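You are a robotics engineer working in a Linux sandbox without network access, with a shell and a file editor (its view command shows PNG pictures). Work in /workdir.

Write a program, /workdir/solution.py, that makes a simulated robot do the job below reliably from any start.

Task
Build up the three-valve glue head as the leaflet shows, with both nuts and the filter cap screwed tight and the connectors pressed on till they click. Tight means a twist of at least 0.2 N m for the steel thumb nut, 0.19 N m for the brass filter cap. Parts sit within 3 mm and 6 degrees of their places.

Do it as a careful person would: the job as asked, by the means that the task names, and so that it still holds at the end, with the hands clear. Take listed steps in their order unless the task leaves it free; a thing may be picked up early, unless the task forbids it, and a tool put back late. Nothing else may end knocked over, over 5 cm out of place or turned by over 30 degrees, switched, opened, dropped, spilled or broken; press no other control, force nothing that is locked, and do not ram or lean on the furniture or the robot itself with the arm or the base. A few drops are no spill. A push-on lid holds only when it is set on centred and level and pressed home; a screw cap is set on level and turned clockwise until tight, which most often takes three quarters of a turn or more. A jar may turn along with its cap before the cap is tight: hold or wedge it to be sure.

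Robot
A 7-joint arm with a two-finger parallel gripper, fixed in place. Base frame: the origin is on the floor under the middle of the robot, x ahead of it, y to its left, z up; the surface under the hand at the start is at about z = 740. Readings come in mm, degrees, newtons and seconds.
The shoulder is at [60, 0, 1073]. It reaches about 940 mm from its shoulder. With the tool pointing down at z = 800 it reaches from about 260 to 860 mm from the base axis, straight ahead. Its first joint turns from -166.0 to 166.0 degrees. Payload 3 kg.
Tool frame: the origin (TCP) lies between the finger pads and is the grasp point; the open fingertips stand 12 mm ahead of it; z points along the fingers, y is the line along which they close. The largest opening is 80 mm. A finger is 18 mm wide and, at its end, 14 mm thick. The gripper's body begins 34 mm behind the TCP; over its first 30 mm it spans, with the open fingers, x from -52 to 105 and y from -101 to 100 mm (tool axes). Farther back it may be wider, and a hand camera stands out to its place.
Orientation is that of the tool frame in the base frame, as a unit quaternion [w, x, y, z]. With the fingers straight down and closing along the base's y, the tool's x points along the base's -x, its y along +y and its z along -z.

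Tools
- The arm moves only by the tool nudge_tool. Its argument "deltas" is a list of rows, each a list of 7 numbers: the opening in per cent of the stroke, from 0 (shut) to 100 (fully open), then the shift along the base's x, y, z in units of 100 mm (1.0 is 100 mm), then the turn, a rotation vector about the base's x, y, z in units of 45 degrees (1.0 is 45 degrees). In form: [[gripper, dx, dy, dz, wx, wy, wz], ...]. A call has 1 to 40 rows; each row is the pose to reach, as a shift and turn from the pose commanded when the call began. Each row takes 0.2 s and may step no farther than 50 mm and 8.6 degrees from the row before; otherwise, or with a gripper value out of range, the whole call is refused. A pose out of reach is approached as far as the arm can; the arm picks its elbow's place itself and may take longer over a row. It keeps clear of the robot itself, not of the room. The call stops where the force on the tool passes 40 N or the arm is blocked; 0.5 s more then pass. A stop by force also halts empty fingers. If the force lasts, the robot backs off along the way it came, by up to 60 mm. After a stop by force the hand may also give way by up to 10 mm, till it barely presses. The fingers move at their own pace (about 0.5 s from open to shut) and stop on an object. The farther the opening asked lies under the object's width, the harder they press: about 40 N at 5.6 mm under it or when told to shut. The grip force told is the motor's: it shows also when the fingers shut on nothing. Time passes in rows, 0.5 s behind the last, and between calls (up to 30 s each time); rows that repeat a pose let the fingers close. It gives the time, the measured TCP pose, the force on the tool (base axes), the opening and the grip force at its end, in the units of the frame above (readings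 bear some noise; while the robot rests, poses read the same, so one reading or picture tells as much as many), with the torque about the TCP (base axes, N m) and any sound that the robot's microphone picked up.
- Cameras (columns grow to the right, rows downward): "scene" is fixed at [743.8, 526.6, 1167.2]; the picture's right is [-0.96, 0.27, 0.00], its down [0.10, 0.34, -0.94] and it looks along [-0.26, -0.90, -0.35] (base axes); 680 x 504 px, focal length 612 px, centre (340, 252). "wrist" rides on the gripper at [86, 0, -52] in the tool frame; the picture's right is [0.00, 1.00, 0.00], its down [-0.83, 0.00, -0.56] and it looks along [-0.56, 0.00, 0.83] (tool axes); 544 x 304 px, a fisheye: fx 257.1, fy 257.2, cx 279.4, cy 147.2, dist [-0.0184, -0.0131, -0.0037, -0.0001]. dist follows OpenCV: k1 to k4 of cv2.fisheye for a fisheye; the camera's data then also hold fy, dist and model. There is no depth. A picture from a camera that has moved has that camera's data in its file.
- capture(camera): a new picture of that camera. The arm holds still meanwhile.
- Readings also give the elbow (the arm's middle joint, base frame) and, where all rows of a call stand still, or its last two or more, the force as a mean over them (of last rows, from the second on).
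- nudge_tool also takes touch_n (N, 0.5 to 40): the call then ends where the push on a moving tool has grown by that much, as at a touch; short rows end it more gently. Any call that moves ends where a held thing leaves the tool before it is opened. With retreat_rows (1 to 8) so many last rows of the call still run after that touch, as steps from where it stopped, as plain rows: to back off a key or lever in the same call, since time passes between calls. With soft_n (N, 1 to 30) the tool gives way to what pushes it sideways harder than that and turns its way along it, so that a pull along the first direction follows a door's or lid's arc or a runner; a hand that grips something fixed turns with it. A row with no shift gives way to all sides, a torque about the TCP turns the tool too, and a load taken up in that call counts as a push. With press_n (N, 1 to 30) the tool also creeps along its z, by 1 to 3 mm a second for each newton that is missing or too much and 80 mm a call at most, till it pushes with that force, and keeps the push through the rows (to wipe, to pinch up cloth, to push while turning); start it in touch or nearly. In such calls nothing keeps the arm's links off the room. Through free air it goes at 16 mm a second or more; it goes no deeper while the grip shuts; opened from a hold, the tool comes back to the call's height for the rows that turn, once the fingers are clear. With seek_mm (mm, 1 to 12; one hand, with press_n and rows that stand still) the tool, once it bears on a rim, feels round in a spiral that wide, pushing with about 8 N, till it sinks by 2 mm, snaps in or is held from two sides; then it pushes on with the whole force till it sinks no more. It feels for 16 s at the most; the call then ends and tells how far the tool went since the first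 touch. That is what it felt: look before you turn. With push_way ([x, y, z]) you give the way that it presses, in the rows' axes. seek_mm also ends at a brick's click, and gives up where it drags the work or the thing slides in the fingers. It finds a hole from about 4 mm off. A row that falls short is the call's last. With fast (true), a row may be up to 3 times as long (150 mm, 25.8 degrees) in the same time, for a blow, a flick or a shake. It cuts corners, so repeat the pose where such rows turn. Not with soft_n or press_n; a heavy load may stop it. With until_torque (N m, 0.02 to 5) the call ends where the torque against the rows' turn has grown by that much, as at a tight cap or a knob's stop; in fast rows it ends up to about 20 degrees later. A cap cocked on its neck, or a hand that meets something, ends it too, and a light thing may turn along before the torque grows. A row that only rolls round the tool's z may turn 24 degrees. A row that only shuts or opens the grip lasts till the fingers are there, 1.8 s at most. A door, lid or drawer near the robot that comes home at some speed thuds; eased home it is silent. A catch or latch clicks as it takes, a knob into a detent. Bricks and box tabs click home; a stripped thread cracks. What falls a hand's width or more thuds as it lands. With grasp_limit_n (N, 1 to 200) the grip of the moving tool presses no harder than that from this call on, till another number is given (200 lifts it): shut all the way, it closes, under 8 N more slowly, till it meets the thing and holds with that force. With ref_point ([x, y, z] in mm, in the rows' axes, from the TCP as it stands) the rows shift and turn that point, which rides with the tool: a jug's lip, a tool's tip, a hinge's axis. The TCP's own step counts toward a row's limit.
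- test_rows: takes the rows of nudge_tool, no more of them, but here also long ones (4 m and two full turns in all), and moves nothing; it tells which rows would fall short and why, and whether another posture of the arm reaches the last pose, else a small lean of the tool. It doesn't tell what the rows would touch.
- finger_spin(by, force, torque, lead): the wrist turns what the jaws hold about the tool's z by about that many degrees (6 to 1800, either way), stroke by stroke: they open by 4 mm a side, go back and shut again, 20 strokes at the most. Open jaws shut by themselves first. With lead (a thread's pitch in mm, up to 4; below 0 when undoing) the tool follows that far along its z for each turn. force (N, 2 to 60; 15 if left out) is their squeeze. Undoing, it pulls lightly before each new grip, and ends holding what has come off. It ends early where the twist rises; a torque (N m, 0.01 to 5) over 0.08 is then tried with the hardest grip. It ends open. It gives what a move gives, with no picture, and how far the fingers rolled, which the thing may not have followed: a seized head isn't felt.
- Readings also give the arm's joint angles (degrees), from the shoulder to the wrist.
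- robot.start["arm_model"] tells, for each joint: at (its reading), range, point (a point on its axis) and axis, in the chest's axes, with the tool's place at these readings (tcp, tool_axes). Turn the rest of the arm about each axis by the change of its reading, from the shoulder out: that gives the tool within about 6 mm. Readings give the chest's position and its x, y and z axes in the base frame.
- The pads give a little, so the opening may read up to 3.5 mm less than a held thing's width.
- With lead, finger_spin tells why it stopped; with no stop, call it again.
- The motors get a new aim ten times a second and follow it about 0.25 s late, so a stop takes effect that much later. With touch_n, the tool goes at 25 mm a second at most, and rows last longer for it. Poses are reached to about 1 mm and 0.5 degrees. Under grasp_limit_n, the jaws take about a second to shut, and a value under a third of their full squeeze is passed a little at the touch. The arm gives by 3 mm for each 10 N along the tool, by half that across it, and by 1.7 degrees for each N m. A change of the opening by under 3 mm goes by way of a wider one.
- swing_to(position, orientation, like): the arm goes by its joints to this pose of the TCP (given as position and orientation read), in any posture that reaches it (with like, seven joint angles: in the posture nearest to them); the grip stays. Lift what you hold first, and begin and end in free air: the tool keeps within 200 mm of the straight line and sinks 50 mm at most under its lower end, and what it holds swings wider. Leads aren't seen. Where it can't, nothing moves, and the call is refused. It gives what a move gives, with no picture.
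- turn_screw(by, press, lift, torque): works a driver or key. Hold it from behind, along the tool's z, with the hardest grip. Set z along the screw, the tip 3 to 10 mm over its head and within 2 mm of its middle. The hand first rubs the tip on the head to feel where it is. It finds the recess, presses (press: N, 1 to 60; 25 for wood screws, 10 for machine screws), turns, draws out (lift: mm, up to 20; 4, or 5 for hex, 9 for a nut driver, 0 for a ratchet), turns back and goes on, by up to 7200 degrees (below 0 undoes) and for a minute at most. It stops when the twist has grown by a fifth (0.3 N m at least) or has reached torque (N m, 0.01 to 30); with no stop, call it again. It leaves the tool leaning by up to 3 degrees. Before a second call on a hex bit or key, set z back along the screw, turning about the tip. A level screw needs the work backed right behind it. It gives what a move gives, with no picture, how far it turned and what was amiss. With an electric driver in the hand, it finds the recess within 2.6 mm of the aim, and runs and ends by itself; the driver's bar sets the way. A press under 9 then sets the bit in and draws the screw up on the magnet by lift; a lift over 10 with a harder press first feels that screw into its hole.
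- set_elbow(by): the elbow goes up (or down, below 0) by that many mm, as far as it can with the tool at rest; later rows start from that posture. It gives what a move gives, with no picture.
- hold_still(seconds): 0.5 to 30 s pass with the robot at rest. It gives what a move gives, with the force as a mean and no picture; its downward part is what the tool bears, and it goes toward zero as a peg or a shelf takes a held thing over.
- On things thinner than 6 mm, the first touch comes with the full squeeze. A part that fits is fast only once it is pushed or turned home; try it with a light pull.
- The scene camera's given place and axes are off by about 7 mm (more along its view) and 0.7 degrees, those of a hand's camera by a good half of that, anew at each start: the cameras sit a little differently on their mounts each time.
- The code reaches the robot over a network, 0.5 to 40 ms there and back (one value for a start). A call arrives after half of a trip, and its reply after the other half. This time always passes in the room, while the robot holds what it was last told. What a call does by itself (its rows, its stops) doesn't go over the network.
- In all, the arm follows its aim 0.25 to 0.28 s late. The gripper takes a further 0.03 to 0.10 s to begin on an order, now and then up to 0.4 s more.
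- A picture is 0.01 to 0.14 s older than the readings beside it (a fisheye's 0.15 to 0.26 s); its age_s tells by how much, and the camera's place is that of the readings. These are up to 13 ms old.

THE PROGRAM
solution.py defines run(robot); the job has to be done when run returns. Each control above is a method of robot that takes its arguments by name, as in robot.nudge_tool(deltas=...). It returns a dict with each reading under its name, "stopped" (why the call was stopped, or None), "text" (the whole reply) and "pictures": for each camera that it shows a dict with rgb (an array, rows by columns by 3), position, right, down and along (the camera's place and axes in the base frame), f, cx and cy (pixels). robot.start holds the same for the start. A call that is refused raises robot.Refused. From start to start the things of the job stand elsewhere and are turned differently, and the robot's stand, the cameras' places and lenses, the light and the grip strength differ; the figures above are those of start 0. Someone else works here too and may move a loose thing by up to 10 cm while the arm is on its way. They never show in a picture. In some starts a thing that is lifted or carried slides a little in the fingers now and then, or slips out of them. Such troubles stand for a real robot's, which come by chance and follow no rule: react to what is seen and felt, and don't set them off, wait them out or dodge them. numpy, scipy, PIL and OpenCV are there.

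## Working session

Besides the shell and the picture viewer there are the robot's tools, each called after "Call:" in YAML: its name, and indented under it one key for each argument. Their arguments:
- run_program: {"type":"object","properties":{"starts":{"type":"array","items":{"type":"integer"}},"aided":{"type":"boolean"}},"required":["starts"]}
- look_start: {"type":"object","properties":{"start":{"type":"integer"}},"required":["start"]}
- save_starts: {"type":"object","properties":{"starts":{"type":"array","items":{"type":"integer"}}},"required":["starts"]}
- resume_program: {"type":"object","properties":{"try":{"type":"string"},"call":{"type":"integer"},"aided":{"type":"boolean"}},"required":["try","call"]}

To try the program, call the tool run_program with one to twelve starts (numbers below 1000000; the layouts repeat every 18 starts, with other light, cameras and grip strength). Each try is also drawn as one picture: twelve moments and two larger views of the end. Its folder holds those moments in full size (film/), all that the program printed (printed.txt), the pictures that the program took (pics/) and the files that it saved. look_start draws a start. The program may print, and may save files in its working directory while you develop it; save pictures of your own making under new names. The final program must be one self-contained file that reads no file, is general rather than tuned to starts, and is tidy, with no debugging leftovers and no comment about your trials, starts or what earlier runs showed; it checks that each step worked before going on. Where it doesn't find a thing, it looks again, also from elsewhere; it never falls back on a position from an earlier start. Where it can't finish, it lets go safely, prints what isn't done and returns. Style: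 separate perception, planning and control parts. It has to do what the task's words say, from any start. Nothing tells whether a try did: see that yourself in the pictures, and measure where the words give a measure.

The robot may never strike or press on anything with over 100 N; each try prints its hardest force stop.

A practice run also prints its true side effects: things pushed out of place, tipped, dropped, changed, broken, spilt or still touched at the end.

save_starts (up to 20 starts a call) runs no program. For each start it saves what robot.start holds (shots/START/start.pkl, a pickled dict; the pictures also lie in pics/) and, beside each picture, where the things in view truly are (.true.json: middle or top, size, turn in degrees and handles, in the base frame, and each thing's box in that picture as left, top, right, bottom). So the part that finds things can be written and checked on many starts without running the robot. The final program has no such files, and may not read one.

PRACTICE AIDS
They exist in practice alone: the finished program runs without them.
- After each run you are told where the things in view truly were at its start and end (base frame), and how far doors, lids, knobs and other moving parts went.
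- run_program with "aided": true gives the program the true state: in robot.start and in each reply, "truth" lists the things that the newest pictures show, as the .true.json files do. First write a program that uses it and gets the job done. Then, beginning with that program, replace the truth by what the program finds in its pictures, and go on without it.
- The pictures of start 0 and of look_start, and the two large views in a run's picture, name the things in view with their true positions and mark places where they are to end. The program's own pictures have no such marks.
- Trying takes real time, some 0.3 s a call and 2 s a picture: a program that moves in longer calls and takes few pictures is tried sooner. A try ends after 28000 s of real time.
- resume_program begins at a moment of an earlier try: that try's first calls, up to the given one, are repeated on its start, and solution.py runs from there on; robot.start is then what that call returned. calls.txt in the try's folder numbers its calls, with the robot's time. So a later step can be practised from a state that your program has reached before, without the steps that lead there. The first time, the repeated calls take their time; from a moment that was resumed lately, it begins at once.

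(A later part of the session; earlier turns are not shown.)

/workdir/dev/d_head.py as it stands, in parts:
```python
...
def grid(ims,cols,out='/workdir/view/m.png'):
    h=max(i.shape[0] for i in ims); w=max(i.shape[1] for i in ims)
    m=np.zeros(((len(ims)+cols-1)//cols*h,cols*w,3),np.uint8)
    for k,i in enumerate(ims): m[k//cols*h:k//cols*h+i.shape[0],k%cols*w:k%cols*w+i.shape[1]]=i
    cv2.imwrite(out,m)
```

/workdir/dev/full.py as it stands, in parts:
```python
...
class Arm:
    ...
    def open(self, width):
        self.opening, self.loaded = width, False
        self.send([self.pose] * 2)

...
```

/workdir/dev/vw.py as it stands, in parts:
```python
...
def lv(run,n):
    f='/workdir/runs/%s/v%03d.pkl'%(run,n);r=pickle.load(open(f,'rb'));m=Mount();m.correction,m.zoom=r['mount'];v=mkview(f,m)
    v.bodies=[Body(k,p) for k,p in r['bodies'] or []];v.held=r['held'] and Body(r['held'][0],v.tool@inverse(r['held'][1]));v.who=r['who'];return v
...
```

```bash
cd /workdir/runs/035_start64; sed -n 395,500p calls.txt | cut -c1-160 | awk '{printf "%s:%s:%s ", $1,$2,$4} END {print ""}'; ls pics | tr '\n' ' ' | cut -c1-2500; cat ../../dev/mont.py; cat ../../dev/d_run.py
```

```text
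395:567.1:nudge_tool 396:567.1:capture 397:567.2:test_rows 398:569.7:nudge_tool 399:569.8:capture 400:569.8:test_rows 401:572.5:nudge_tool 402:572.6:capture 403:581.2:test_rows 404:583.9:nudge_tool 405:583.9:capture 406:584.0:test_rows 407:586.5:nudge_tool 408:586.5:capture 409:586.6:test_rows 410:589.2:nudge_tool 411:589.2:capture 412:589.3:test_rows 413:591.8:nudge_tool 414:591.8:capture 415:591.9:test_rows 416:594.4:nudge_tool 417:594.5:capture 418:594.5:test_rows 419:596.9:nudge_tool 420:596.9:capture 421:597.0:test_rows 422:599.5:nudge_tool 423:599.5:capture 424:599.6:test_rows 425:601.9:nudge_tool 426:602.0:capture 427:608.4:test_rows 428:611.7:nudge_tool 429:611.7:capture 430:611.8:test_rows 431:615.3:nudge_tool 432:615.4:capture 433:615.4:test_rows 434:618.0:nudge_tool 435:618.0:capture 436:626.5:test_rows 437:628.3:nudge_tool 438:628.3:capture 439:628.3:test_rows 440:630.3:nudge_tool 441:630.3:capture 442:630.4:test_rows 443:633.7:nudge_tool 444:633.7:capture 445:642.5:test_rows 446:645.5:nudge_tool 447:646.6:nudge_tool 448:646.6:capture 449:649.3:nudge_tool 450:650.5:nudge_tool 451:651.8:nudge_tool 452:652.9:nudge_tool 453:653.2:test_rows 454:658.7:nudge_tool 455:658.8:capture 456:660.8:nudge_tool 457:661.7:nudge_tool 458:662.6:nudge_tool 459:664.4:nudge_tool 460:665.6:nudge_tool 461:666.8:nudge_tool 462:667.5:nudge_tool 463:668.4:nudge_tool 464:670.5:nudge_tool 465:671.6:nudge_tool 466:674.4:nudge_tool 467:675.5:nudge_tool 468:676.6:nudge_tool 469:678.0:nudge_tool 470:679.1:nudge_tool 471:681.2:nudge_tool 472:682.6:nudge_tool 473:684.5:nudge_tool 474:685.5:nudge_tool 475:688.1:nudge_tool 476:689.3:nudge_tool 477:690.4:nudge_tool 478:691.9:nudge_tool 479:692.0:capture 480:692.1:test_rows 481:693.4:nudge_tool 482:693.5:capture 483:693.5:test_rows 484:696.2:nudge_tool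 485:696.3:capture 486:696.3:test_rows 487:698.9:nudge_tool 488:698.9:capture 489:699.1:test_rows 490:700.2:nudge_tool 491:700.3:capture 492:700.3:test_rows 493:702.5:nudge_tool 494:702.5:capture 495:702.5:test_rows 496:705.9:nudge_tool 497:705.9:capture 498:706.1:test_rows 499:707.5:nudge_tool 500:707.5:capture 
000_scene.json 000_scene.png 000_wrist.json 000_wrist.png 002_wrist.json 002_wrist.png 004_wrist.json 004_wrist.png 008_wrist.json 008_wrist.png 013_wrist.json 013_wrist.png 016_wrist.json 016_wrist.png 019_wrist.json 019_wrist.png 023_wrist.json 023_wrist.png 026_wrist.json 026_wrist.png 029_wrist.json 029_wrist.png 033_wrist.json 033_wrist.png 038_wrist.json 038_wrist.png 041_wrist.json 041_wrist.png 044_wrist.json 044_wrist.png 048_wrist.json 048_wrist.png 051_wrist.json 051_wrist.png 054_wrist.json 054_wrist.png 061_wrist.json 061_wrist.png 072_wrist.json 072_wrist.png 087_wrist.json 087_wrist.png 093_wrist.json 093_wrist.png 1002_wrist.json 1002_wrist.png 1005_wrist.json 1005_wrist.png 1008_wrist.json 1008_wrist.png 1011_wrist.json 1011_wrist.png 1014_wrist.json 1014_wrist.png 1017_wrist.json 1017_wrist.png 1020_wrist.json 1020_wrist.png 1023_wrist.json 1023_wrist.png 1026_wrist.json 1026_wrist.png 1029_wrist.json 1029_wrist.png 1033_wrist.json 1033_wrist.png 1036_wrist.json 1036_wrist.png 1039_wrist.json 1039_wrist.png 103_wrist.json 103_wrist.png 1042_wrist.json 1042_wrist.png 1045_wrist.json 1045_wrist.png 1048_wrist.json 1048_wrist.png 1051_wrist.json 1051_wrist.png 1054_wrist.json 1054_wrist.png 1057_wrist.json 1057_wrist.png 1061_wrist.json 1061_wrist.png 1064_wrist.json 1064_wrist.png 1067_wrist.json 1067_wrist.png 1070_wrist.json 1070_wrist.png 1073_wrist.json 1073_wrist.png 1076_wrist.json 1076_wrist.png 1080_wrist.json 1080_wrist.png 1083_wrist.json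 1083_wrist.png 1087_wrist.json 1087_wrist.png 1090_wrist.json 1090_wrist.png 1093_wrist.json 1093_wrist.png 1096_wrist.json 1096_wrist.png 1099_wrist.json 1099_wrist.png 1102_wrist.json 1102_wrist.png 1105_wrist.json 1105_wrist.png 1108_wrist.json 1108_wrist.png 1111_wrist.json 1111_wrist.png 1114_wrist.json 1114_wrist.png 1117_wrist.json 1117_wrist.png 111_wrist.json 111_wrist.png 1120_wrist.json 1120_wrist.png 1123_wrist.json 1123_wrist.png 1126_wrist.json 1126_wrist.png 1129_wrist.json 1129_wrist.png 1132_wrist.json 1132_wrist.png 1135_wrist.json 1135_wrist.png 1139_wrist.json 1139_wrist.png 1142_wrist.json 1142_wrist.png 1145_wrist.json 1145_wrist.png 1148_wrist.json 1148_wrist.png 1151_wrist.json 1151_wrist.png 1154_wrist.json 1154_wrist.png 1158_wrist.json 1158_wrist.png 1161_wrist.json 1161_wrist.png 1164_wrist.json 1164_wrist.png 1167_wrist.json 1167_wrist.png 116_wrist.json 116_wrist.png 1170_wrist.json 1170_wrist.png 1173_wrist.json 1173_wrist.png 1176_wrist.json 1176_wrist.png 1179_wri
import sys,cv2,numpy as np
out=sys.argv[1]; cols=int(sys.argv[2]); sc=float(sys.argv[3])
ims=[cv2.imread(f) for f in sys.argv[4:]]
ims=[cv2.resize(i,None,fx=sc,fy=sc,interpolation=cv2.INTER_CUBIC) for i in ims]
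h=max(i.shape[0] for i in ims); w=max(i.shape[1] for i in ims)
rows=(len(ims)+cols-1)//cols
m=np.zeros((rows*h,cols*w,3),np.uint8)
for k,i in enumerate(ims):
    m[k//cols*h:k//cols*h+i.shape[0],k%cols*w:k%cols*w+i.shape[1]]=i
    cv2.putText(m,sys.argv[4+k].split('/')[-1][:-4],(k%cols*w+3,k//cols*h+14),0,0.5,(0,255,255),1)
cv2.imwrite(out,m)
# development wrapper: logs, saved views, checkpoints
exec(open('/workdir/dev/d_head.py').read())
import inspect,traceback,resource
T0=time.time();LOG=open('log.txt','w',buffering=1);STATE={'calls':0,'views':0,'bench':None}
def log(*a): print('[%4d %4.0fs]'%(STATE['calls'],time.time()-T0),*a,file=LOG)
def local(p):
    b=STATE['bench'];return p if b is None else apply(inverse(b.manifold.pose),p)
def callers(): return '<'.join(f.function for f in inspect.stack(0)[2:9] if f.function not in ('send','wrapped','call','run','install','build','attempt','<module>','main','_run_code','_run_module_code','run_path','_run_module_as_main','<listcomp>'))
class Proxy:
    def __init__(s,robot): s.r=robot;s.start=robot.start;s.Refused=robot.Refused
    def __getattr__(s,name):
        def call(**kw):
            STATE['calls']+=1
            r=getattr(s.r,name)(**kw);STATE['truth']=r.get('truth') or STATE.get('truth');STATE['reply']=r
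            if name in('nudge_tool','hold_still','swing_to','finger_spin','set_elbow'):
                extra=' / '.join(l for l in r['text'].split('\n') if not l.startswith(('t:','position','orientation','wrist_force','torque','width','finger_force','joint','elbow','chest','truth','mean force','stops so far','hardest press','joints allow')))
                log('   %-28s n%-2d p%s q3 %.0f q7 %.0f F%s Tz %.2f w %.1f g %.0f t %.0f'%(callers()[:28],len(kw.get('deltas',())),np.round(local(r['position']),1),r['joint angles'][2],r['joint angles'][6],np.round(r.get('mean force',r['wrist_force']),0),r['torque'][2],r['width'],r['finger_force'],r['t']),{k:v for k,v in kw.items() if k!='deltas'} or '',extra.replace('the force on the tool','force').replace('; the commanded pose is now the measured one','').replace('; the commanded pose now lies on the row\'s line, as far along as the tool got','')[:170])
            return r
        return call
def _look(self):
    r=self.robot.capture(camera='wrist');pic=r['pictures']['wrist'];STATE['views']+=1;name='v%03d'%STATE['views']
    pickle.dump(dict(pic=dict(pic),p=self.pose[:3,3],R=self.pose[:3,:3],width=self.width,truth=r.get('truth'),who=callers(),mount=(self.mount.correction,self.mount.zoom),
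        bodies=[(b.kind,b.pose) for b in STATE['bench'].bodies] if STATE['bench'] else None,held=(STATE['builder'].handler.held,STATE['builder'].handler.hold) if STATE.get('builder') and STATE['builder'].handler.held else None),open(name+'.pkl','wb'))
    log('  view',name,callers());return View(pic,self.mount,self.pose,self.width)
Arm.look=_look
def spy(owner,name,after):
    old=owner[name] if isinstance(owner,dict) else getattr(owner,name)
    def wrapped(*a,**k):
        r=old(*a,**k);after(r,*a,**k);return r
    owner.__setitem__(name,wrapped) if isinstance(owner,dict) else setattr(owner,name,wrapped)
NAMES=dict(filter='screen')
def true_of(body):
    T=[t for t in STATE.get('truth') or [] if NAMES.get(body.kind,body.kind) in t['name']]
    if not T: return ''
    t=min(T,key=lambda t:np.linalg.norm(t['centre']-body.middle))
    if np.linalg.norm(t['centre']-body.middle)>45: return '(no truth near)'
    return 'truth-seen %s tilt %s dyaw %.0f'%(np.round(t['centre']-body.middle,1),t['tilt'],wrap(t['yaw']-yaw_of(body.pose),PERIODS.get(body.kind,1e-6)))
spy(globals(),'refit',lambda r,body,*a,**k:log('  refit',callers()[:24],body.kind,'share %.2f'%r[1],np.round(twist_of(inverse(body.pose)@r[0].pose),1),true_of(r[0])))
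MERITS=[]
spy(Evidence,'merit',lambda r,s,b,share:MERITS.append('%.2f(%.2f)'%(r,share)) if 'confirm' in callers() else None)
spy(Bench,'confirm',lambda r,s,b,v:(log('  confirm',callers()[:20],b.kind,np.round(local(b.middle)),r,*MERITS,true_of(b)),MERITS.clear()))
spy(globals(),'slide_in_hand',lambda r,b,v,o:log('  slide',b.kind,r if r is None else np.round(twist_of(r),1),true_of(b)))
spy(Arm,'reaches',lambda r,*a:r or log('  UNREACHABLE',callers()[:30],np.round(stance_of(a[1][-1][-1])),'strain %.0f'%strain(a[1][-1][-1]),STATE['reply']['text'][:400].replace('\n',' / ')))
spy(Bench,'candidates',lambda r,s,kind,*a:log('  candidates',kind,[('%.2f'%m,np.round(local(b.middle)),round(tilt_of(b.pose))) for m,b in sorted(r,key=lambda e:-e[0])[:4]]))
spy(Bench,'perched',lambda r,s,kind,*a:log('  PERCHED',kind,[('%.2f'%m,np.round(local(b.middle)),round(tilt_of(b.pose))) for m,b in sorted(r,key=lambda e:-e[0])[:2]]))
_survey=Lookout.survey
def survey(s,*a):
    try: _survey(s,*a)
    except Exception: log('CRASH',traceback.format_exc());raise
Lookout.survey=survey
spy(Bench,'__init__',lambda r,s,*a:STATE.update(bench=s))
spy(Builder,'__init__',lambda r,s,*a:STATE.update(builder=s))
def show(t):
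    f=lambda g:'roll %4.0f lean %2.0f cant %.0f op %d c %3.0f'%(stance_of(g.pose)[5],angle_between(g.pose[:3,2],-Z),abs(90-angle_between(g.pose[:3,1],Z)),g.opening,g.cost)
    return '%s at %s tilt %.0f: '%(t.body.kind,np.round(local(t.body.middle)),tilt_of(t.body.pose))+f(t.take)+' -> '+f(t.leave)+(' seat' if t.leave.cost<200 else ' TABLE')
def shv(s): return s and (s.body.kind,np.round(local(s.contact)),'by',np.round(local(s.contact+s.move)-local(s.contact)),np.round(stance_of(s.start.pose)[3:]),round(s.start.cost))
spy(Planner,'shoving',lambda r,s:log('SHOVE',shv(r[0]),r[1]))
spy(Planner,'easing',lambda r,s:log('EASE',shv(r)))
spy(Planner,'hindrance',lambda r,s:log('HINDRANCE',r and r.kind))
spy(Builder,'rescue',lambda r,*a:r.body and log('RESCUE',r.body.kind))
spy(Builder,'choose',lambda r,*a:r and log('PLAN',show(r)))
def checkpoint(builder,name):
    b=builder.bench;P=lambda x:(x.kind,x.pose)
    pickle.dump(dict(man=b.manifold.pose,leaf=b.leaflet.pose,loose=[P(x) for x in b.loose],fitted={k:x.pose for k,x in b.fitted.items()},ground=np.float16(b.ground),top=b.top,
        mount=(builder.arm.mount.correction,builder.arm.mount.zoom),camera=builder.arm.camera,opening=builder.arm.opening,held=(builder.handler.held,builder.handler.hold,builder.handler.held and PARTS[builder.handler.held].grips.index(builder.handler.grip)),lost=builder.handler.lost,home=b.leaflet_home),open('cp%d.pkl'%STATE['calls'],'wb'))
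    log('CHECKPOINT',name)
_attempt=Builder.attempt
def attempt(self,kind,index):
    checkpoint(self,'%s %d'%(kind,index))
    try: return _attempt(self,kind,index)
    except Trouble as e: log('TROUBLE',kind,index,e);raise
    except Exception: log('CRASH',traceback.format_exc());raise
Builder.attempt=attempt
def restore(robot,path):
    r=pickle.load(open(path,'rb'));arm=Arm.__new__(Arm);arm.robot=robot;arm.reading=robot.start;arm.loaded=False;arm.clicks=0;arm.mount=Mount()
    arm.mount.correction,arm.mount.zoom=r['mount'];arm.camera=r['camera'];arm.opening=r['opening']
    if 'position' not in robot.start: arm.reading=robot.hold_still(seconds=0.5)
    b=Bench.__new__(Bench);b.manifold=Body('manifold',r['man']);b.leaflet=Body('leaflet',r['leaf']);b.loose=[Body(k,p) for k,p in r['loose']]
    b.fitted={k:Body(k[0],p) for k,p in r['fitted'].items()};b.ground=np.float64(r['ground']);b.top=r['top'];STATE['bench']=b
    STATE['calls']+=int(path.split('cp')[-1][:-4])
    look=Lookout(arm);look.bench=b;builder=Builder(arm,look);b.suspects=[];b.leaflet_home=b.leaflet.middle;b.phantoms=[];builder.handler.held,builder.handler.hold,g=r.get('held',(None,None,None));builder.handler.grip=builder.handler.held and PARTS[builder.handler.held].grips[g];arm.loaded=bool(builder.handler.held);builder.handler.lost=r.get('lost') or (None if r.get('last_seen') is None else ([s for s in STEPS if s not in b.fitted][0][0],r['last_seen']));return builder
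_run=run
def run(robot):
    try: _run(Proxy(robot))
    except Exception: log(traceback.format_exc());raise
    finally: log('END','rss %d'%(resource.getrusage(0).ru_maxrss//1000))
```

```bash
cd /workdir/runs/035_start64/pics; python3 ../../../dev/mont.py /workdir/view/m.png 3 1.15 362_wrist.png 370_wrist.png 374_wrist.png 387_wrist.png 390_wrist.png 393_wrist.png 448_wrist.png 455_wrist.png 479_wrist.png 482_wrist.png 485_wrist.png 488_wrist.png
```

```text
[ WARN:0@0.018] global loadsave.cpp:275 findDecoder imread_('362_wrist.png'): can't open/read file: check file path/integrity
[ WARN:0@0.018] global loadsave.cpp:275 findDecoder imread_('370_wrist.png'): can't open/read file: check file path/integrity
[ WARN:0@0.032] global loadsave.cpp:275 findDecoder imread_('387_wrist.png'): can't open/read file: check file path/integrity
[ WARN:0@0.032] global loadsave.cpp:275 findDecoder imread_('390_wrist.png'): can't open/read file: check file path/integrity
[ WARN:0@0.032] global loadsave.cpp:275 findDecoder imread_('393_wrist.png'): can't open/read file: check file path/integrity
[ WARN:0@0.032] global loadsave.cpp:275 findDecoder imread_('448_wrist.png'): can't open/read file: check file path/integrity
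[ WARN:0@0.032] global loadsave.cpp:275 findDecoder imread_('455_wrist.png'): can't open/read file: check file path/integrity
[ WARN:0@0.032] global loadsave.cpp:275 findDecoder imread_('479_wrist.png'): can't open/read file: check file path/integrity
[ WARN:0@0.032] global loadsave.cpp:275 findDecoder imread_('482_wrist.png'): can't open/read file: check file path/integrity
[ WARN:0@0.032] global loadsave.cpp:275 findDecoder imread_('485_wrist.png'): can't open/read file: check file path/integrity
[ WARN:0@0.032] global loadsave.cpp:275 findDecoder imread_('488_wrist.png'): can't open/read file: check file path/integrity
Traceback (most recent call last):
  File "/workdir/runs/035_start64/pics/../../../dev/mont.py", line 4, in <module>
    ims=[cv2.resize(i,None,fx=sc,fy=sc,interpolation=cv2.INTER_CUBIC) for i in ims]
         ~~~~~~~~~~^^^^^^^^^^^^^^^^^^^^^^^^^^^^^^^^^^^^^^^^^^^^^^^^^^
cv2.error: OpenCV(4.12.0) /io/opencv/modules/imgproc/src/resize.cpp:4208: error: (-215:Assertion failed) !ssize.empty() in function 'resize'
```

View /workdir/view/m.png

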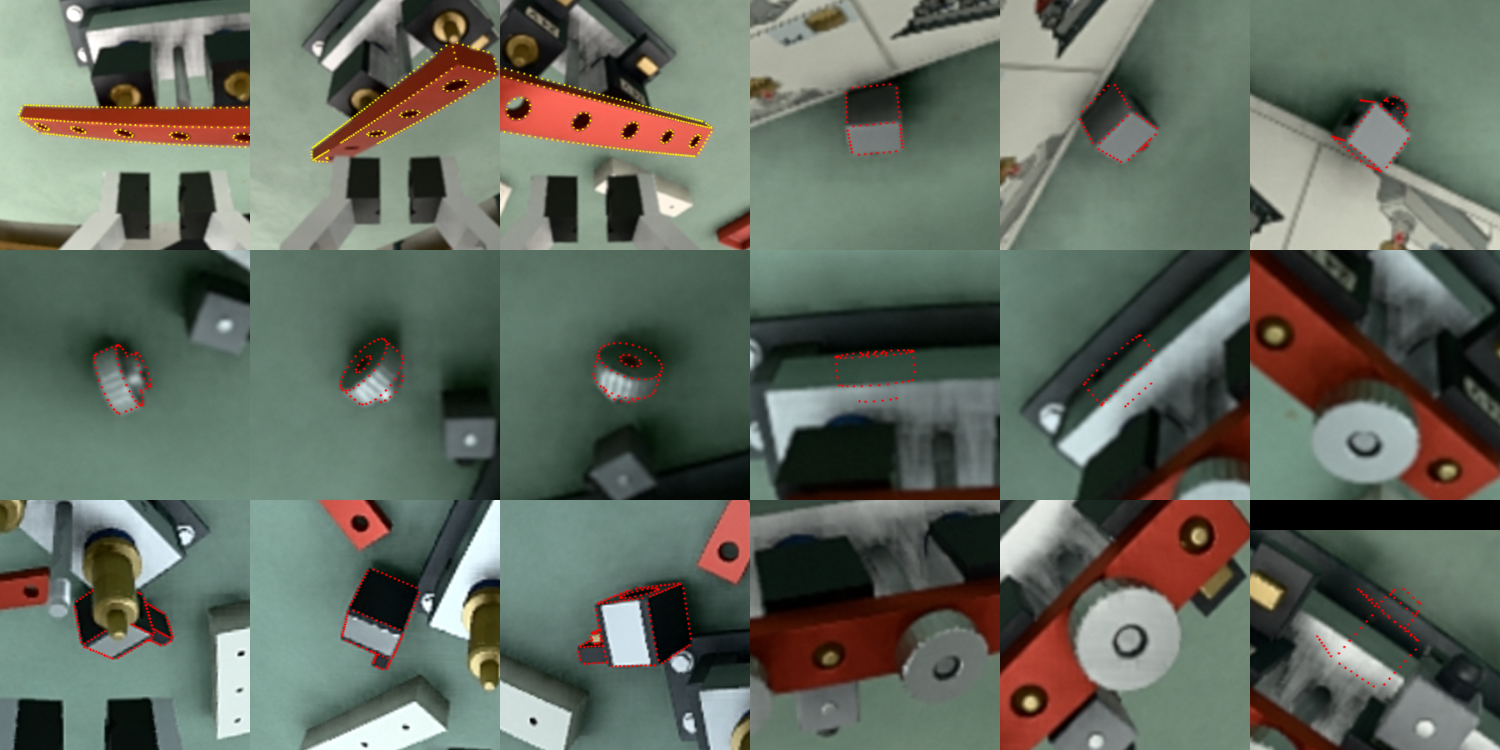

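```bash
cd /workdir/runs/035_start64/pics; ls *_wrist.png | sed 's/_wrist.png//' | sort -n | awk '$1>330 && $1<560' | tr '\n' ' '; echo; grep capture ../calls.txt | awk '$1>330 && $1<560 {printf "%s ",$1}'; echo; cat 374_wrist.json | head -c 900; grep -c . ../calls.txt; sed -n 1,5p ../calls.txt
```

```text
335 348 354 365 374 377 380 383 389 401 410 414 427 430 434 437 440 443 446 449 452 456 459 462 465 468 471 474 477 481 484 487 491 498 523 526 530 533 536 539 542 545 548 551 555 558 
336 339 342 345 350 362 370 374 387 390 393 396 399 402 405 408 411 414 417 420 423 426 429 432 435 438 441 444 448 455 479 482 485 488 491 494 497 500 503 506 510 513 516 519 523 526 529 532 535 538 541 544 547 550 553 556 559 
{"position": [588.8, -40.8, 993.9], "right": [1.0, 0.0052, 0.0015], "down": [0.0054, -0.9614, -0.2752], "along": [0.0, 0.2752, -0.9614], "f": 257.1, "cx": 279.4, "cy": 147.2, "fy": 257.2, "dist": [-0.0184, -0.0131, -0.0037, -0.0001], "model": "fisheye", "age_s": 0.21}1442
1 1.9 s nudge_tool
2 1.9 s capture
3 3.8 s nudge_tool
4 3.9 s capture
5 12.0 s test_rows
```

```bash
cd /workdir/runs/035_start64/pics; python3 ../../../dev/mont.py /workdir/view/m.png 3 1.15 401_wrist.png 410_wrist.png 414_wrist.png 427_wrist.png 430_wrist.png 434_wrist.png 491_wrist.png 498_wrist.png 523_wrist.png 526_wrist.png 530_wrist.png 533_wrist.png
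```

```text
(no output)
```

View /workdir/view/m.png

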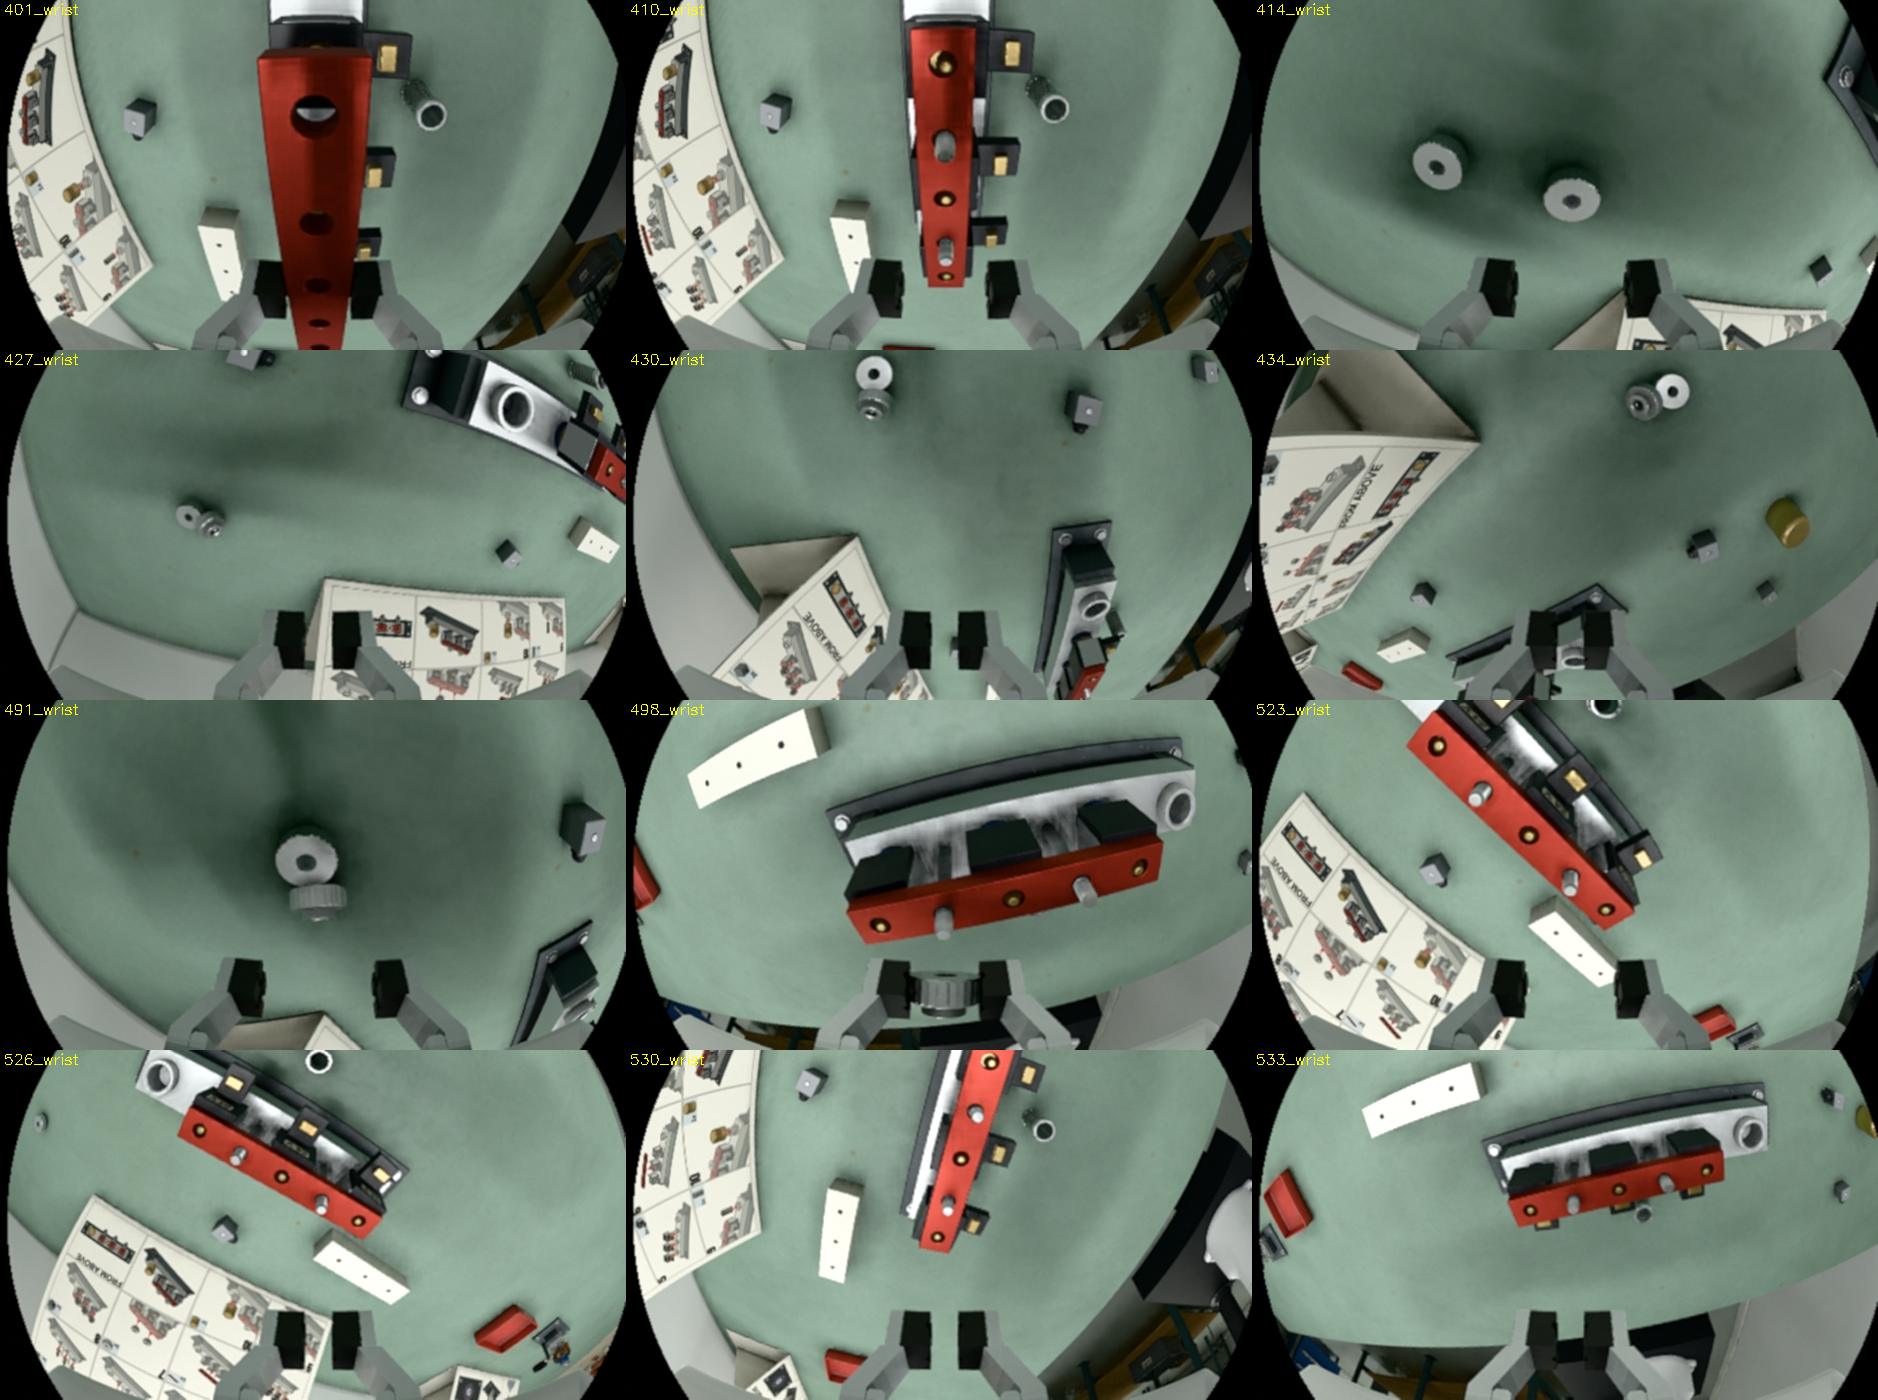

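```bash
cd /workdir/dev; cat p3_view.py | sed -n 1,267p
```

```text
# ----------------------------------------------------------------------------------------------
# Perception: cameras and the fitting of shapes to edges
# ----------------------------------------------------------------------------------------------


def ramp(values, zero, one):
    return np.clip((values - zero) / (one - zero), 0, 1)


def colour_maps(image, valid):
    """For each material, how much each pixel looks like it (0 to 255), judged against the green table top."""
    logs = np.log(cv2.GaussianBlur(image, (0, 0), 0.6) + 12)
    tones = np.dstack([logs[..., 0] - logs[..., 1], logs[..., 2] - logs[..., 1], logs[..., 1]])
    lit = tones[valid & (image[..., 1] > 45)]
    counts, reds, blues = np.histogram2d(lit[:, 0], lit[:, 1], 70, [(-0.6, 0.1), (-0.5, 0.2)])
    greenish = np.add.outer(reds[1:], blues[1:]) < -0.16
    peak = np.unravel_index(np.argmax(ndimage.gaussian_filter(counts * greenish, 1.5)), counts.shape)
    ground = np.array([reds[peak[0]] + 0.005, blues[peak[1]] + 0.005])
    red, blue = np.moveaxis(tones[..., :2] - ground, 2, 0)
    plain = np.float32(valid & (np.abs(red - blue) < 0.1) & (np.abs(red + blue + 0.08) < 0.15))
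    usual = np.r_[ground, np.median(tones[plain > 0, 2]) if plain.any() else 4.8]

    def spread(values):
        return cv2.resize(cv2.GaussianBlur(values[::4, ::4], (0, 0), 5), image.shape[1::-1])

    local = (spread(tones * plain[..., None]) + 0.02 * usual) / (spread(plain)[..., None] + 0.02)
    red, blue, light = np.moveaxis((tones - local).astype(np.float32), 2, 0)
    maps = {'red': ramp(red, 0.45, 0.7) * ramp(red + blue, 0.3, 0.55),
            'blue': ramp(blue - red, 0.2, 0.45) * ramp(blue, 0.12, 0.3) * ramp(light + blue, -1.2, -0.9)}
    maps['brass'] = ramp(red - blue, 0.15, 0.35) * ramp(light + red, -1.2, -0.8) * (1 - maps['red'])
    pale = np.maximum(ramp(red + blue, 0.04, 0.16), ramp(np.abs(light + 0.1), 0.45, 0.8))
    maps['grey'] = pale * (1 - np.max(list(maps.values()), 0))
    maps['thing'] = np.max(list(maps.values()), 0)
    maps['white'] = maps['thing'] * ramp(light, -0.1, 0.15)
    maps['steel'] = np.maximum(maps['grey'], ramp(light, -0.2, -0.45) * (1 - maps['thing']))
    maps['dark'] = ramp(light, -0.55, -0.95)
    maps['table'] = (1 - maps['thing']) * ramp(red + blue, 0.1, 0.05)
    return {colour: np.uint8(255 * values + 0.5) for colour, values in maps.items()}


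class Mount:
    """How the hand camera really sits, as a correction of the place that is told for it."""
    DOUBT = (3, 3, 3, 0.5, 0.5, 0.5, 0.003)

    def __init__(self):
        self.correction = np.eye(4)
        self.zoom = 1.0


class View:
    """A picture with its camera and, for the hand camera, the state of the hand."""
    FIELD = np.radians(58)
    WOBBLE = (0.15, 0.15, 0.15, 0.04, 0.04, 0.04)

    def __init__(self, picture, mount=None, tool=None, width=80.0):
        left, _, right = np.linalg.svd(np.array([picture[k] for k in ('right', 'down', 'along')], float).T)
        self.told = shift(*picture['position'])
        self.told[:3, :3] = left @ right
        self.mount = mount or Mount()
        self.wobble = np.eye(4)
        self.focal = np.array([picture['f'], picture.get('fy', picture['f'])], float)
        self.centre = np.array([picture['cx'], picture['cy']], float)
        self.dist = np.array(picture['dist']) if picture.get('model') == 'fisheye' else None
        self.image = np.asarray(picture['rgb'])[..., :3].astype(np.float32)
        self.tool = tool
        self.fingers = [] if tool is None else [Body('hand', tool, hand_shape(width))]
        self.covers = {}

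    def gain(self):
        """What makes up for the fainter edges in the shade."""
        return np.clip(110 / (cv2.GaussianBlur(self.image.max(2), (0, 0), 6) + 10), 1, 2.5)

    def maps(self):
        return colour_maps(self.image, self.free(()) > 0)

    def shows(self, colour):
        return self.maps[colour] * np.float32(1 / 255)

    def free(self, bodies):
        """1 where the picture shows neither the hand nor any of the bodies, else 0."""
        height, width = self.image.shape[:2]
        coarse = np.dstack(np.meshgrid(np.arange(0, width, 2), np.arange(0, height, 2)))
        covered, far = ~self.frames(coarse, 0), None
        for body in (*self.fingers, *bodies):
            key = body.kind, body.pose.tobytes()
            if key not in self.covers:
                far = self.eye + 3000 * self.rays(coarse).reshape(-1, 3) if far is None else far
                self.covers[key] = body.hides(self.eye, far, 1.5).reshape(covered.shape)
            covered = covered | self.covers[key]
        return cv2.resize(np.float32(~covered), (width, height), interpolation=cv2.INTER_NEAREST)

    def scale(self, point):
        """Pixels to a mm at the point."""
        return self.focal[0] / np.linalg.norm(point - self.eye)

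    @property
    def pose(self):
        return self.told @ self.mount.correction @ self.wobble

    @property
    def eye(self):
        return self.pose[:3, 3]

    def bend(self, angle):
        k, square = self.dist, angle * angle
        return 1 + square * (k[0] + square * (k[1] + square * (k[2] + square * k[3])))

    def pixels(self, local):
        side = np.hypot(local[..., 0], local[..., 1]) + 1e-9
        if self.dist is None:
            scale = 1 / np.maximum(local[..., 2], 1e-3)
        else:
            angle = np.minimum(np.arctan2(side, local[..., 2]), 1.3)
            scale = angle * self.bend(angle) / side
        return local[..., :2] * scale[..., None] * self.focal * self.mount.zoom + self.centre

    def project(self, points):
        return self.pixels(apply(inverse(self.pose), points))

    def rays(self, pixels):
        flat = (np.asarray(pixels, float) - self.centre) / self.focal / self.mount.zoom
        side = np.linalg.norm(flat, axis=-1, keepdims=True) + 1e-9
        angle = np.arctan(side) if self.dist is None else np.minimum(side, 1.15)
        if self.dist is not None:
            for _ in range(6):
                angle = np.minimum(side, 1.15) / self.bend(angle)
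        return np.concatenate([flat / side * np.sin(angle), np.cos(angle)], -1) @ self.pose[:3, :3].T

    def on_level(self, pixels, z):
        rays = self.rays(pixels)
        return self.eye + rays * ((z - self.eye[2]) / np.minimum(rays[..., 2:], -1e-3))

    def frames(self, pixels, border=3):
        height, width = self.image.shape[:2]
        inside = ((pixels >= border) & (pixels <= (width - 1 - border, height - 1 - border))).all(-1)
        if self.dist is not None:
            inside &= np.linalg.norm((pixels - self.centre) / self.focal, axis=-1) < self.FIELD - border / self.focal[0]
        return inside

    def sees(self, points, others=()):
        seen = self.frames(self.project(points))
        for body in (*self.fingers, *others):
            index = np.flatnonzero(seen)
            if len(index):
                seen[index] = ~body.hides(self.eye, points[index])
        return seen


def sample(image, pixels, how=cv2.INTER_LINEAR, border=cv2.BORDER_REPLICATE):
    pixels = np.asarray(pixels, np.float32)
    grid = pixels if pixels.ndim == 3 else pixels[None]
    values = cv2.remap(image, grid[..., 0], grid[..., 1], how, borderMode=border)
    return values if pixels.ndim == 3 else values[0]


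def visible_outline(view, body, others=()):
    """Points and tangents of those edges of the body that the view shows."""
    local, tangents = body.shape.outline(apply(inverse(body.pose), view.eye))
    points = apply(body.pose, local)
    seen = view.sees(points, [body] + [other for other in others if other is not body])
    return points[seen], tangents[seen] @ body.pose[:3, :3].T


def match_edges(view, body, others, span):
    """Seeks the picture's edge across each visible outline point of the body, up to span pixels off.

    Gives the points, the edge normals in the picture, the offsets found and their weights.
    """
    points, tangents = visible_outline(view, body, others)
    if not len(points):
        return points, np.zeros((0, 2)), np.zeros(0), np.zeros(0)
    pixels = view.project(points)
    along = unit(view.project(points + 0.1 * tangents) - pixels)
    across = np.stack([along[:, 1], -along[:, 0]], 1)
    steps = np.arange(-span - 1, span + 1.01, 0.25)
    line = pixels[:, None] + steps[:, None] * across[:, None]
    profile = sum(sample(view.image, line + k * along[:, None], cv2.INTER_CUBIC) for k in (-1, 0, 1)) / 3
    slope = np.linalg.norm(profile[:, 4:] - profile[:, :-4], axis=2) * sample(view.gain, pixels)[:, None]
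    steps = steps[3:-3]
    before, here, after = slope[:, :-2], slope[:, 1:-1], slope[:, 2:]
    merit = np.sqrt(np.minimum(here, 90)) * np.exp(-(steps / span) ** 2) * ((here >= before) & (here >= after))
    pick = np.arange(len(points)), merit.argmax(1)
    curve = np.minimum(before[pick] - 2 * here[pick] + after[pick], -1e-6)
    offsets = steps[pick[1]] + 0.125 * np.clip((before[pick] - after[pick]) / curve, -1, 1)
    weights = np.clip((here[pick] - 5) / 20, 0, 1) * (merit[pick] > 0)
    return points, across, offsets, weights


def edge_rates(view, frame, points, across):
    """How far the edges move in the picture as the points follow a twist of the frame."""
    pixels = view.project(points)
    pull = np.stack([((view.project(points + 0.02 * axis) - pixels) * across).sum(1) / 0.02
                     for axis in frame[:3, :3].T], 1)
    return np.c_[pull, np.cross(apply(inverse(frame), points), pull) * np.pi / 180]


def trust(offsets, weights, span):
    return weights / (1 + (offsets / np.maximum(0.45, 0.3 * span)) ** 2) ** 2 / 0.5 ** 2


def agreement(offsets, weights):
    return float(np.mean(weights * np.exp(-(offsets / 0.9) ** 2)))


def fit(body, views, doubt, others=(), off=3.0, frame=None):
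    """Moves the body, which may be some mm off, till its outline lies on the edges of the views.

    doubt: how unsure its pose is, as six standard deviations in the frame (level and at its middle if left out).
    Gives the share of the outline that found an edge.
    """
    first = shift(*body.middle) if frame is None else frame
    frame, local = first, inverse(first) @ body.pose
    stiffness = np.diag(1 / np.maximum(doubt, 1e-3) ** 2)
    for narrowing in (1, 0.65, 0.4, 0):
        blocks = []
        for view in views:
            span = round(float(np.clip(narrowing * off * view.scale(body.middle), 1.5 + narrowing, 14)) * 4) / 4
            points, across, offsets, weights = match_edges(view, body, others, span)
            if len(points):
                blocks.append((edge_rates(view, frame, points, across), offsets, weights, np.full(len(points), span)))
        if sum(len(block[1]) for block in blocks) < 8:
            return 0.0
        rates, offsets, weights, spans = (np.concatenate(part) for part in zip(*blocks))
        drift, step = twist_of(inverse(first) @ frame), np.zeros(6)
        for width in (2 * spans, spans, spans):
            weighed = rates.T * trust(offsets - rates @ step, weights, width)
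            step = np.linalg.solve(weighed @ rates + stiffness, weighed @ offsets - stiffness @ drift)
        frame = nudged(frame, step)
        body.pose = frame @ local
    return agreement(offsets - rates @ step, weights)


def calibrate(views, bodies, doubts, spans=(4, 3, 2, 1.5, 1.5)):
    """Fits the camera's mount together with the bodies and the small pose errors of each view."""
    mount = views[0].mount
    sigma = np.r_[Mount.DOUBT, np.ravel(doubts), np.tile(View.WOBBLE, len(views))]
    stiffness = np.diag(1 / np.maximum(sigma, 1e-4) ** 2)
    firsts = [b.pose for b in bodies]
    for span in spans:
        blocks = []
        for (v, view), (b, body) in itertools.product(enumerate(views), enumerate(bodies)):
            points, across, offsets, weights = match_edges(view, body, bodies, span)
            if len(points):
                rates = np.zeros((len(points), len(sigma)))
                at = 7 + 6 * (len(bodies) + v)
                rates[:, :6] = rates[:, at:at + 6] = -edge_rates(view, view.pose, points, across)
                rates[:, 6] = ((view.project(points) - view.centre) * across).sum(1)
                rates[:, 7 + 6 * b:13 + 6 * b] = edge_rates(view, body.pose, points, across)
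                blocks.append((rates, offsets, weights))
        rates, offsets, weights = (np.concatenate(part) for part in zip(*blocks))
        drift = np.concatenate([twist_of(mount.correction), [mount.zoom - 1]]
                               + [twist_of(inverse(f) @ b.pose) for f, b in zip(firsts, bodies)]
                               + [twist_of(view.wobble) for view in views])
        step = np.zeros(len(sigma))
        for width in (2 * span, span, span):
            weighed = rates.T * trust(offsets - rates @ step, weights, width) / 4
            step = np.linalg.solve(weighed @ rates + stiffness, weighed @ offsets - stiffness @ drift)
        mount.correction, mount.zoom = nudged(mount.correction, step[:6]), mount.zoom + step[6]
        twists = step[7:].reshape(-1, 6)
        for body, twist in zip(bodies, twists):
            body.pose = nudged(body.pose, twist)
        for view, twist in zip(views, twists[len(bodies):]):
            view.wobble = nudged(view.wobble, twist)
    return agreement(offsets - rates @ step, weights)
```

```bash
cd /workdir/dev; grep -n "def slide_in_hand" -A48 p3b_find.py p4_bench.py | cut -d- -f3- | head -70; cat vw.py; cat lg.sh
```

```text
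p4_bench.py:148:def slide_in_hand(body, view, others):
    """How a held body has slid between the pads, as a move in the tool's frame; None if it has stayed put."""
    def trial(move, doubt):
        frame = view.tool @ move
        moved = Body(body.kind, frame @ inverse(view.tool) @ body.pose)
        share = fit(moved, [view], doubt, others, frame=frame)
        slide = twist_of(inverse(view.tool) @ moved.pose @ inverse(body.pose) @ view.tool) * BETWEEN_PADS
        return share - 0.003 * abs(slide[4]) - 0.02 * np.linalg.norm(slide[:3]), slide

    still = trial(np.eye(4), (1, 0.7, 1, 0.1, 0.5, 0.5))[0]
    best, slide = max((trial(shift(x, 0, z) @ turn(Y, pitch), (1.5, 0.7, 1.5, 0.1, 3, 0.5))
                       for x, z, pitch in lattice((-5, 0, 5), (-4, 0, 4, 8), range(-24, 25, 8))), key=lambda t: t[0])
    return nudged(np.eye(4), slide) if best > max(0.35, still + 0.1) else None


class Bench:
    """What is known of the things on the bench.

    fitted: the bodies on their seats, by kind and number of the seat.
    suspects: bodies at which pictures hinted without showing them for sure, each with its merit.
    phantoms: bodies that were seen where the fingers then found nothing, or where they cannot go.
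    """
    SEARCH_ORDER = ('bar', 'cap', 'tube', 'seal', 'rack', 'coil', 'connector', 'nut', 'filter', 'plunger')
    CONVINCING, LIKELY, CONFIRMING, SUSPICIOUS = 0.45, 0.32, 0.27, 0.2

    def __init__(self, manifold, leaflet, views):
        self.manifold, self.leaflet, self.leaflet_home = manifold, leaflet, leaflet.middle
        self.loose, self.fitted, self.suspects, self.phantoms = [], {}, [], []
        self.chart(views)

    @property
    def bodies(self):
        return [self.manifold, self.leaflet, *self.loose, *self.fitted.values()]

    @property
    def unfitted(self):
        return [step for step in STEPS if step not in self.fitted]

    def besides(self, body):
        return [other for other in self.bodies if other is not body]

    def chart(self, views):
        self.ground, self.top = map_ground(views, self.manifold.pose, self.bodies)

    def room(self, without=None):
        return Room(self.manifold.pose, self.ground, self.besides(without))

    def seat(self, kind, index):
        if kind == 'connector' and ('coil', index) in self.fitted:
exec(open('/workdir/dev/d_head.py').read())
def lv(run,n):
    f='/workdir/runs/%s/v%03d.pkl'%(run,n);r=pickle.load(open(f,'rb'));m=Mount();m.correction,m.zoom=r['mount'];v=mkview(f,m)
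    v.bodies=[Body(k,p) for k,p in r['bodies'] or []];v.held=r['held'] and Body(r['held'][0],v.tool@inverse(r['held'][1]));v.who=r['who'];return v
if __name__=='__main__':
    ims=[];sc=float(os.environ.get('SC',2));h=int(os.environ.get('H',90))
    for n in sys.argv[2:]:
        v=lv(sys.argv[1],int(n));B=[v.held] if v.held else v.bodies[:1]+v.bodies[2:]
        if os.environ.get('RAW'): B=[]
        im=overlay(v,B,sc,(v.held.middle if v.held else apply(v.tool,(0,0,50)),h) if h else None,v.bodies+B).copy()
        cv2.putText(im,n+' '+v.who[:14],(3,14),0,.5,(0,255,255),1);ims.append(im)
    grid(ims,int(os.environ.get('C',4)))
def lcp(run,call):
    r=pickle.load(open('/workdir/runs/%s/cp%d.pkl'%(run,call),'rb'))
    b=Bench.__new__(Bench);b.manifold=Body('manifold',r['man']);b.leaflet=Body('leaflet',r['leaf']);b.loose=[Body(k,p) for k,p in r['loose']]
    b.fitted={k:Body(k[0],p) for k,p in r['fitted'].items()};b.ground=np.float64(r['ground']);b.top=r['top'];b.mount=r['mount'];b.suspects=[];b.leaflet_home=b.leaflet.middle;b.phantoms=[];return b
def lvs(run,ns,b):
    V=[lv(run,n) for n in ns]
    for v in V: v.mount.correction,v.mount.zoom=b.mount
    return V
def picture(bench,f=.4):
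    im=np.uint8(np.clip(np.sqrt(bench.room().heights)*13,0,255));im=cv2.cvtColor(im,cv2.COLOR_GRAY2BGR)
    im[...,1]=np.maximum(im[...,1],60*cv2.resize(np.uint8(bench.top),Room.SIZE[::-1],interpolation=0))
    return cv2.resize(np.ascontiguousarray(im.transpose(1,0,2)[::-1]),None,fx=f,fy=f,interpolation=cv2.INTER_AREA)
#!/bin/bash
# lg.sh RUN FROMCALL TOCALL [grep -v pattern]
sed 's/^\[ *\([0-9]*\) *[0-9]*s\]/\1/; s/  */ /g; s/\. / /g; s/\.\]/]/g; s/-0\b/0/g; s/\[ /[/g' /workdir/runs/$1/log.txt | awk -v a=$2 -v b=$3 '$1>=a && $1<=b' | grep -v "settle<" | grep -Ev "${4:-^$}" | cut -c1-${W:-190}
```

```bash
cd /workdir/dev; grep -l "slide nut" ../runs/034_*/log.txt | head -3; grep -B2 "slide nut" ../runs/034_start5[1-4]/log.txt | grep -E "view|slide" | cut -c1-170 | head -24; cat d_head.py
```

```text
../runs/034_start51/log.txt
../runs/034_start53/log.txt
../runs/034_start55/log.txt
../runs/034_start51/log.txt-[ 406  801s]   view v066 seat
../runs/034_start51/log.txt:[ 406  802s]   slide nut None 
../runs/034_start51/log.txt-[ 525  993s]   view v069 seat
../runs/034_start51/log.txt:[ 525  994s]   slide nut None 
../runs/034_start53/log.txt-[ 473  897s]   view v081 seat
../runs/034_start53/log.txt:[ 473  898s]   slide nut None 
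../runs/034_start53/log.txt-[ 655 1135s]   view v098 seat
../runs/034_start53/log.txt:[ 655 1136s]   slide nut None 
import pickle,glob,json,time,sys,os
for _f in ('p1_core','p2_kit','p3_view','p3b_find','p4_bench','p5_plan','p5b_grasp','p6_arm','p7_job'):
    if os.path.exists('/workdir/dev/%s.py'%_f): exec(compile(open('/workdir/dev/%s.py'%_f).read(),'/workdir/dev/%s.py'%_f,'exec'))
np.set_printoptions(precision=2,suppress=True,linewidth=200)
ZOOM_DOUBT=0.01; WOBBLE=[.15,.15,.15,.04,.04,.04]
def mkview(f,mount=None):
    r=pickle.load(open(f,'rb'));T=shift(*r['p']);T[:3,:3]=r['R']
    v=View(r['pic'],mount,T,r['width']);v.name=f;v.truth=r.get('truth');return v
def overlay(view,bodies,sc=2,crop=None,others=None):
    im=cv2.resize(view.image.astype(np.uint8)[:,:,::-1],None,fx=sc,fy=sc,interpolation=cv2.INTER_CUBIC)
    for b in bodies:
        pts=match_edges(view,b,bodies if others is None else others,2)[0]
        if len(pts):
            for u in view.project(pts): cv2.circle(im,tuple(np.round(((u+.5)*sc-.5)*4).astype(int)),3 if sc>1.5 else 2,(0,0,255) if b.kind!='bar' else (0,255,255),-1,cv2.LINE_AA,2)
    if crop is not None:
        u=view.project(crop[0]);h=crop[1]
        im=cv2.copyMakeBorder(im,*[int(h*sc)]*4,cv2.BORDER_CONSTANT)
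        x,y=np.round(np.clip(u,0,view.image.shape[1::-1])*sc).astype(int);im=im[y:y+2*int(h*sc),x:x+2*int(h*sc)]
    return im
def grid(ims,cols,out='/workdir/view/m.png'):
    h=max(i.shape[0] for i in ims); w=max(i.shape[1] for i in ims)
    m=np.zeros(((len(ims)+cols-1)//cols*h,cols*w,3),np.uint8)
    for k,i in enumerate(ims): m[k//cols*h:k//cols*h+i.shape[0],k%cols*w:k%cols*w+i.shape[1]]=i
    cv2.imwrite(out,m)
```

```bash
cd /workdir/dev; cat > t71.py <<'E'
__name__='x';exec(open('vw.py').read())
ims=[]
for run,n in (('034_start51',66),('034_start51',69),('034_start53',81)):
    v=lv(run,n);ims.append(cv2.resize(v.image.astype(np.uint8)[200:304,220:340,::-1],None,fx=4,fy=4,interpolation=cv2.INTER_CUBIC))
im=cv2.imread('/workdir/runs/035_start64/pics/498_wrist.png');ims.append(cv2.resize(im[200:304,220:340],None,fx=4,fy=4,interpolation=cv2.INTER_CUBIC))
for n in (491,523):
    im=cv2.imread('/workdir/runs/035_start64/pics/%d_wrist.png'%n);ims.append(cv2.resize(im[100:204,210:330] if n==491 else im[100:204,220:340],None,fx=4,fy=4,interpolation=cv2.INTER_CUBIC))
grid(ims,3)
for n in (491,498): print(open('/workdir/runs/035_start64/pics/%d_wrist.json'%n).read())
E
python3 t71.py
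```

```text
{"position": [723.2, -399.6, 860.4], "right": [-0.9054, 0.4245, -0.001], "down": [0.3508, 0.7494, 0.5617], "along": [0.2392, 0.5082, -0.8274], "f": 257.1, "cx": 279.4, "cy": 147.2, "fy": 257.2, "dist": [-0.0184, -0.0131, -0.0037, -0.0001], "model": "fisheye", "age_s": 0.234}
{"position": [673.1, 21.5, 950.5], "right": [-0.2618, -0.9651, -0.0011], "down": [-0.7985, 0.2159, 0.562], "along": [-0.5422, 0.1481, -0.8272], "f": 257.1, "cx": 279.4, "cy": 147.2, "fy": 257.2, "dist": [-0.0184, -0.0131, -0.0037, -0.0001], "model": "fisheye", "age_s": 0.223}
```

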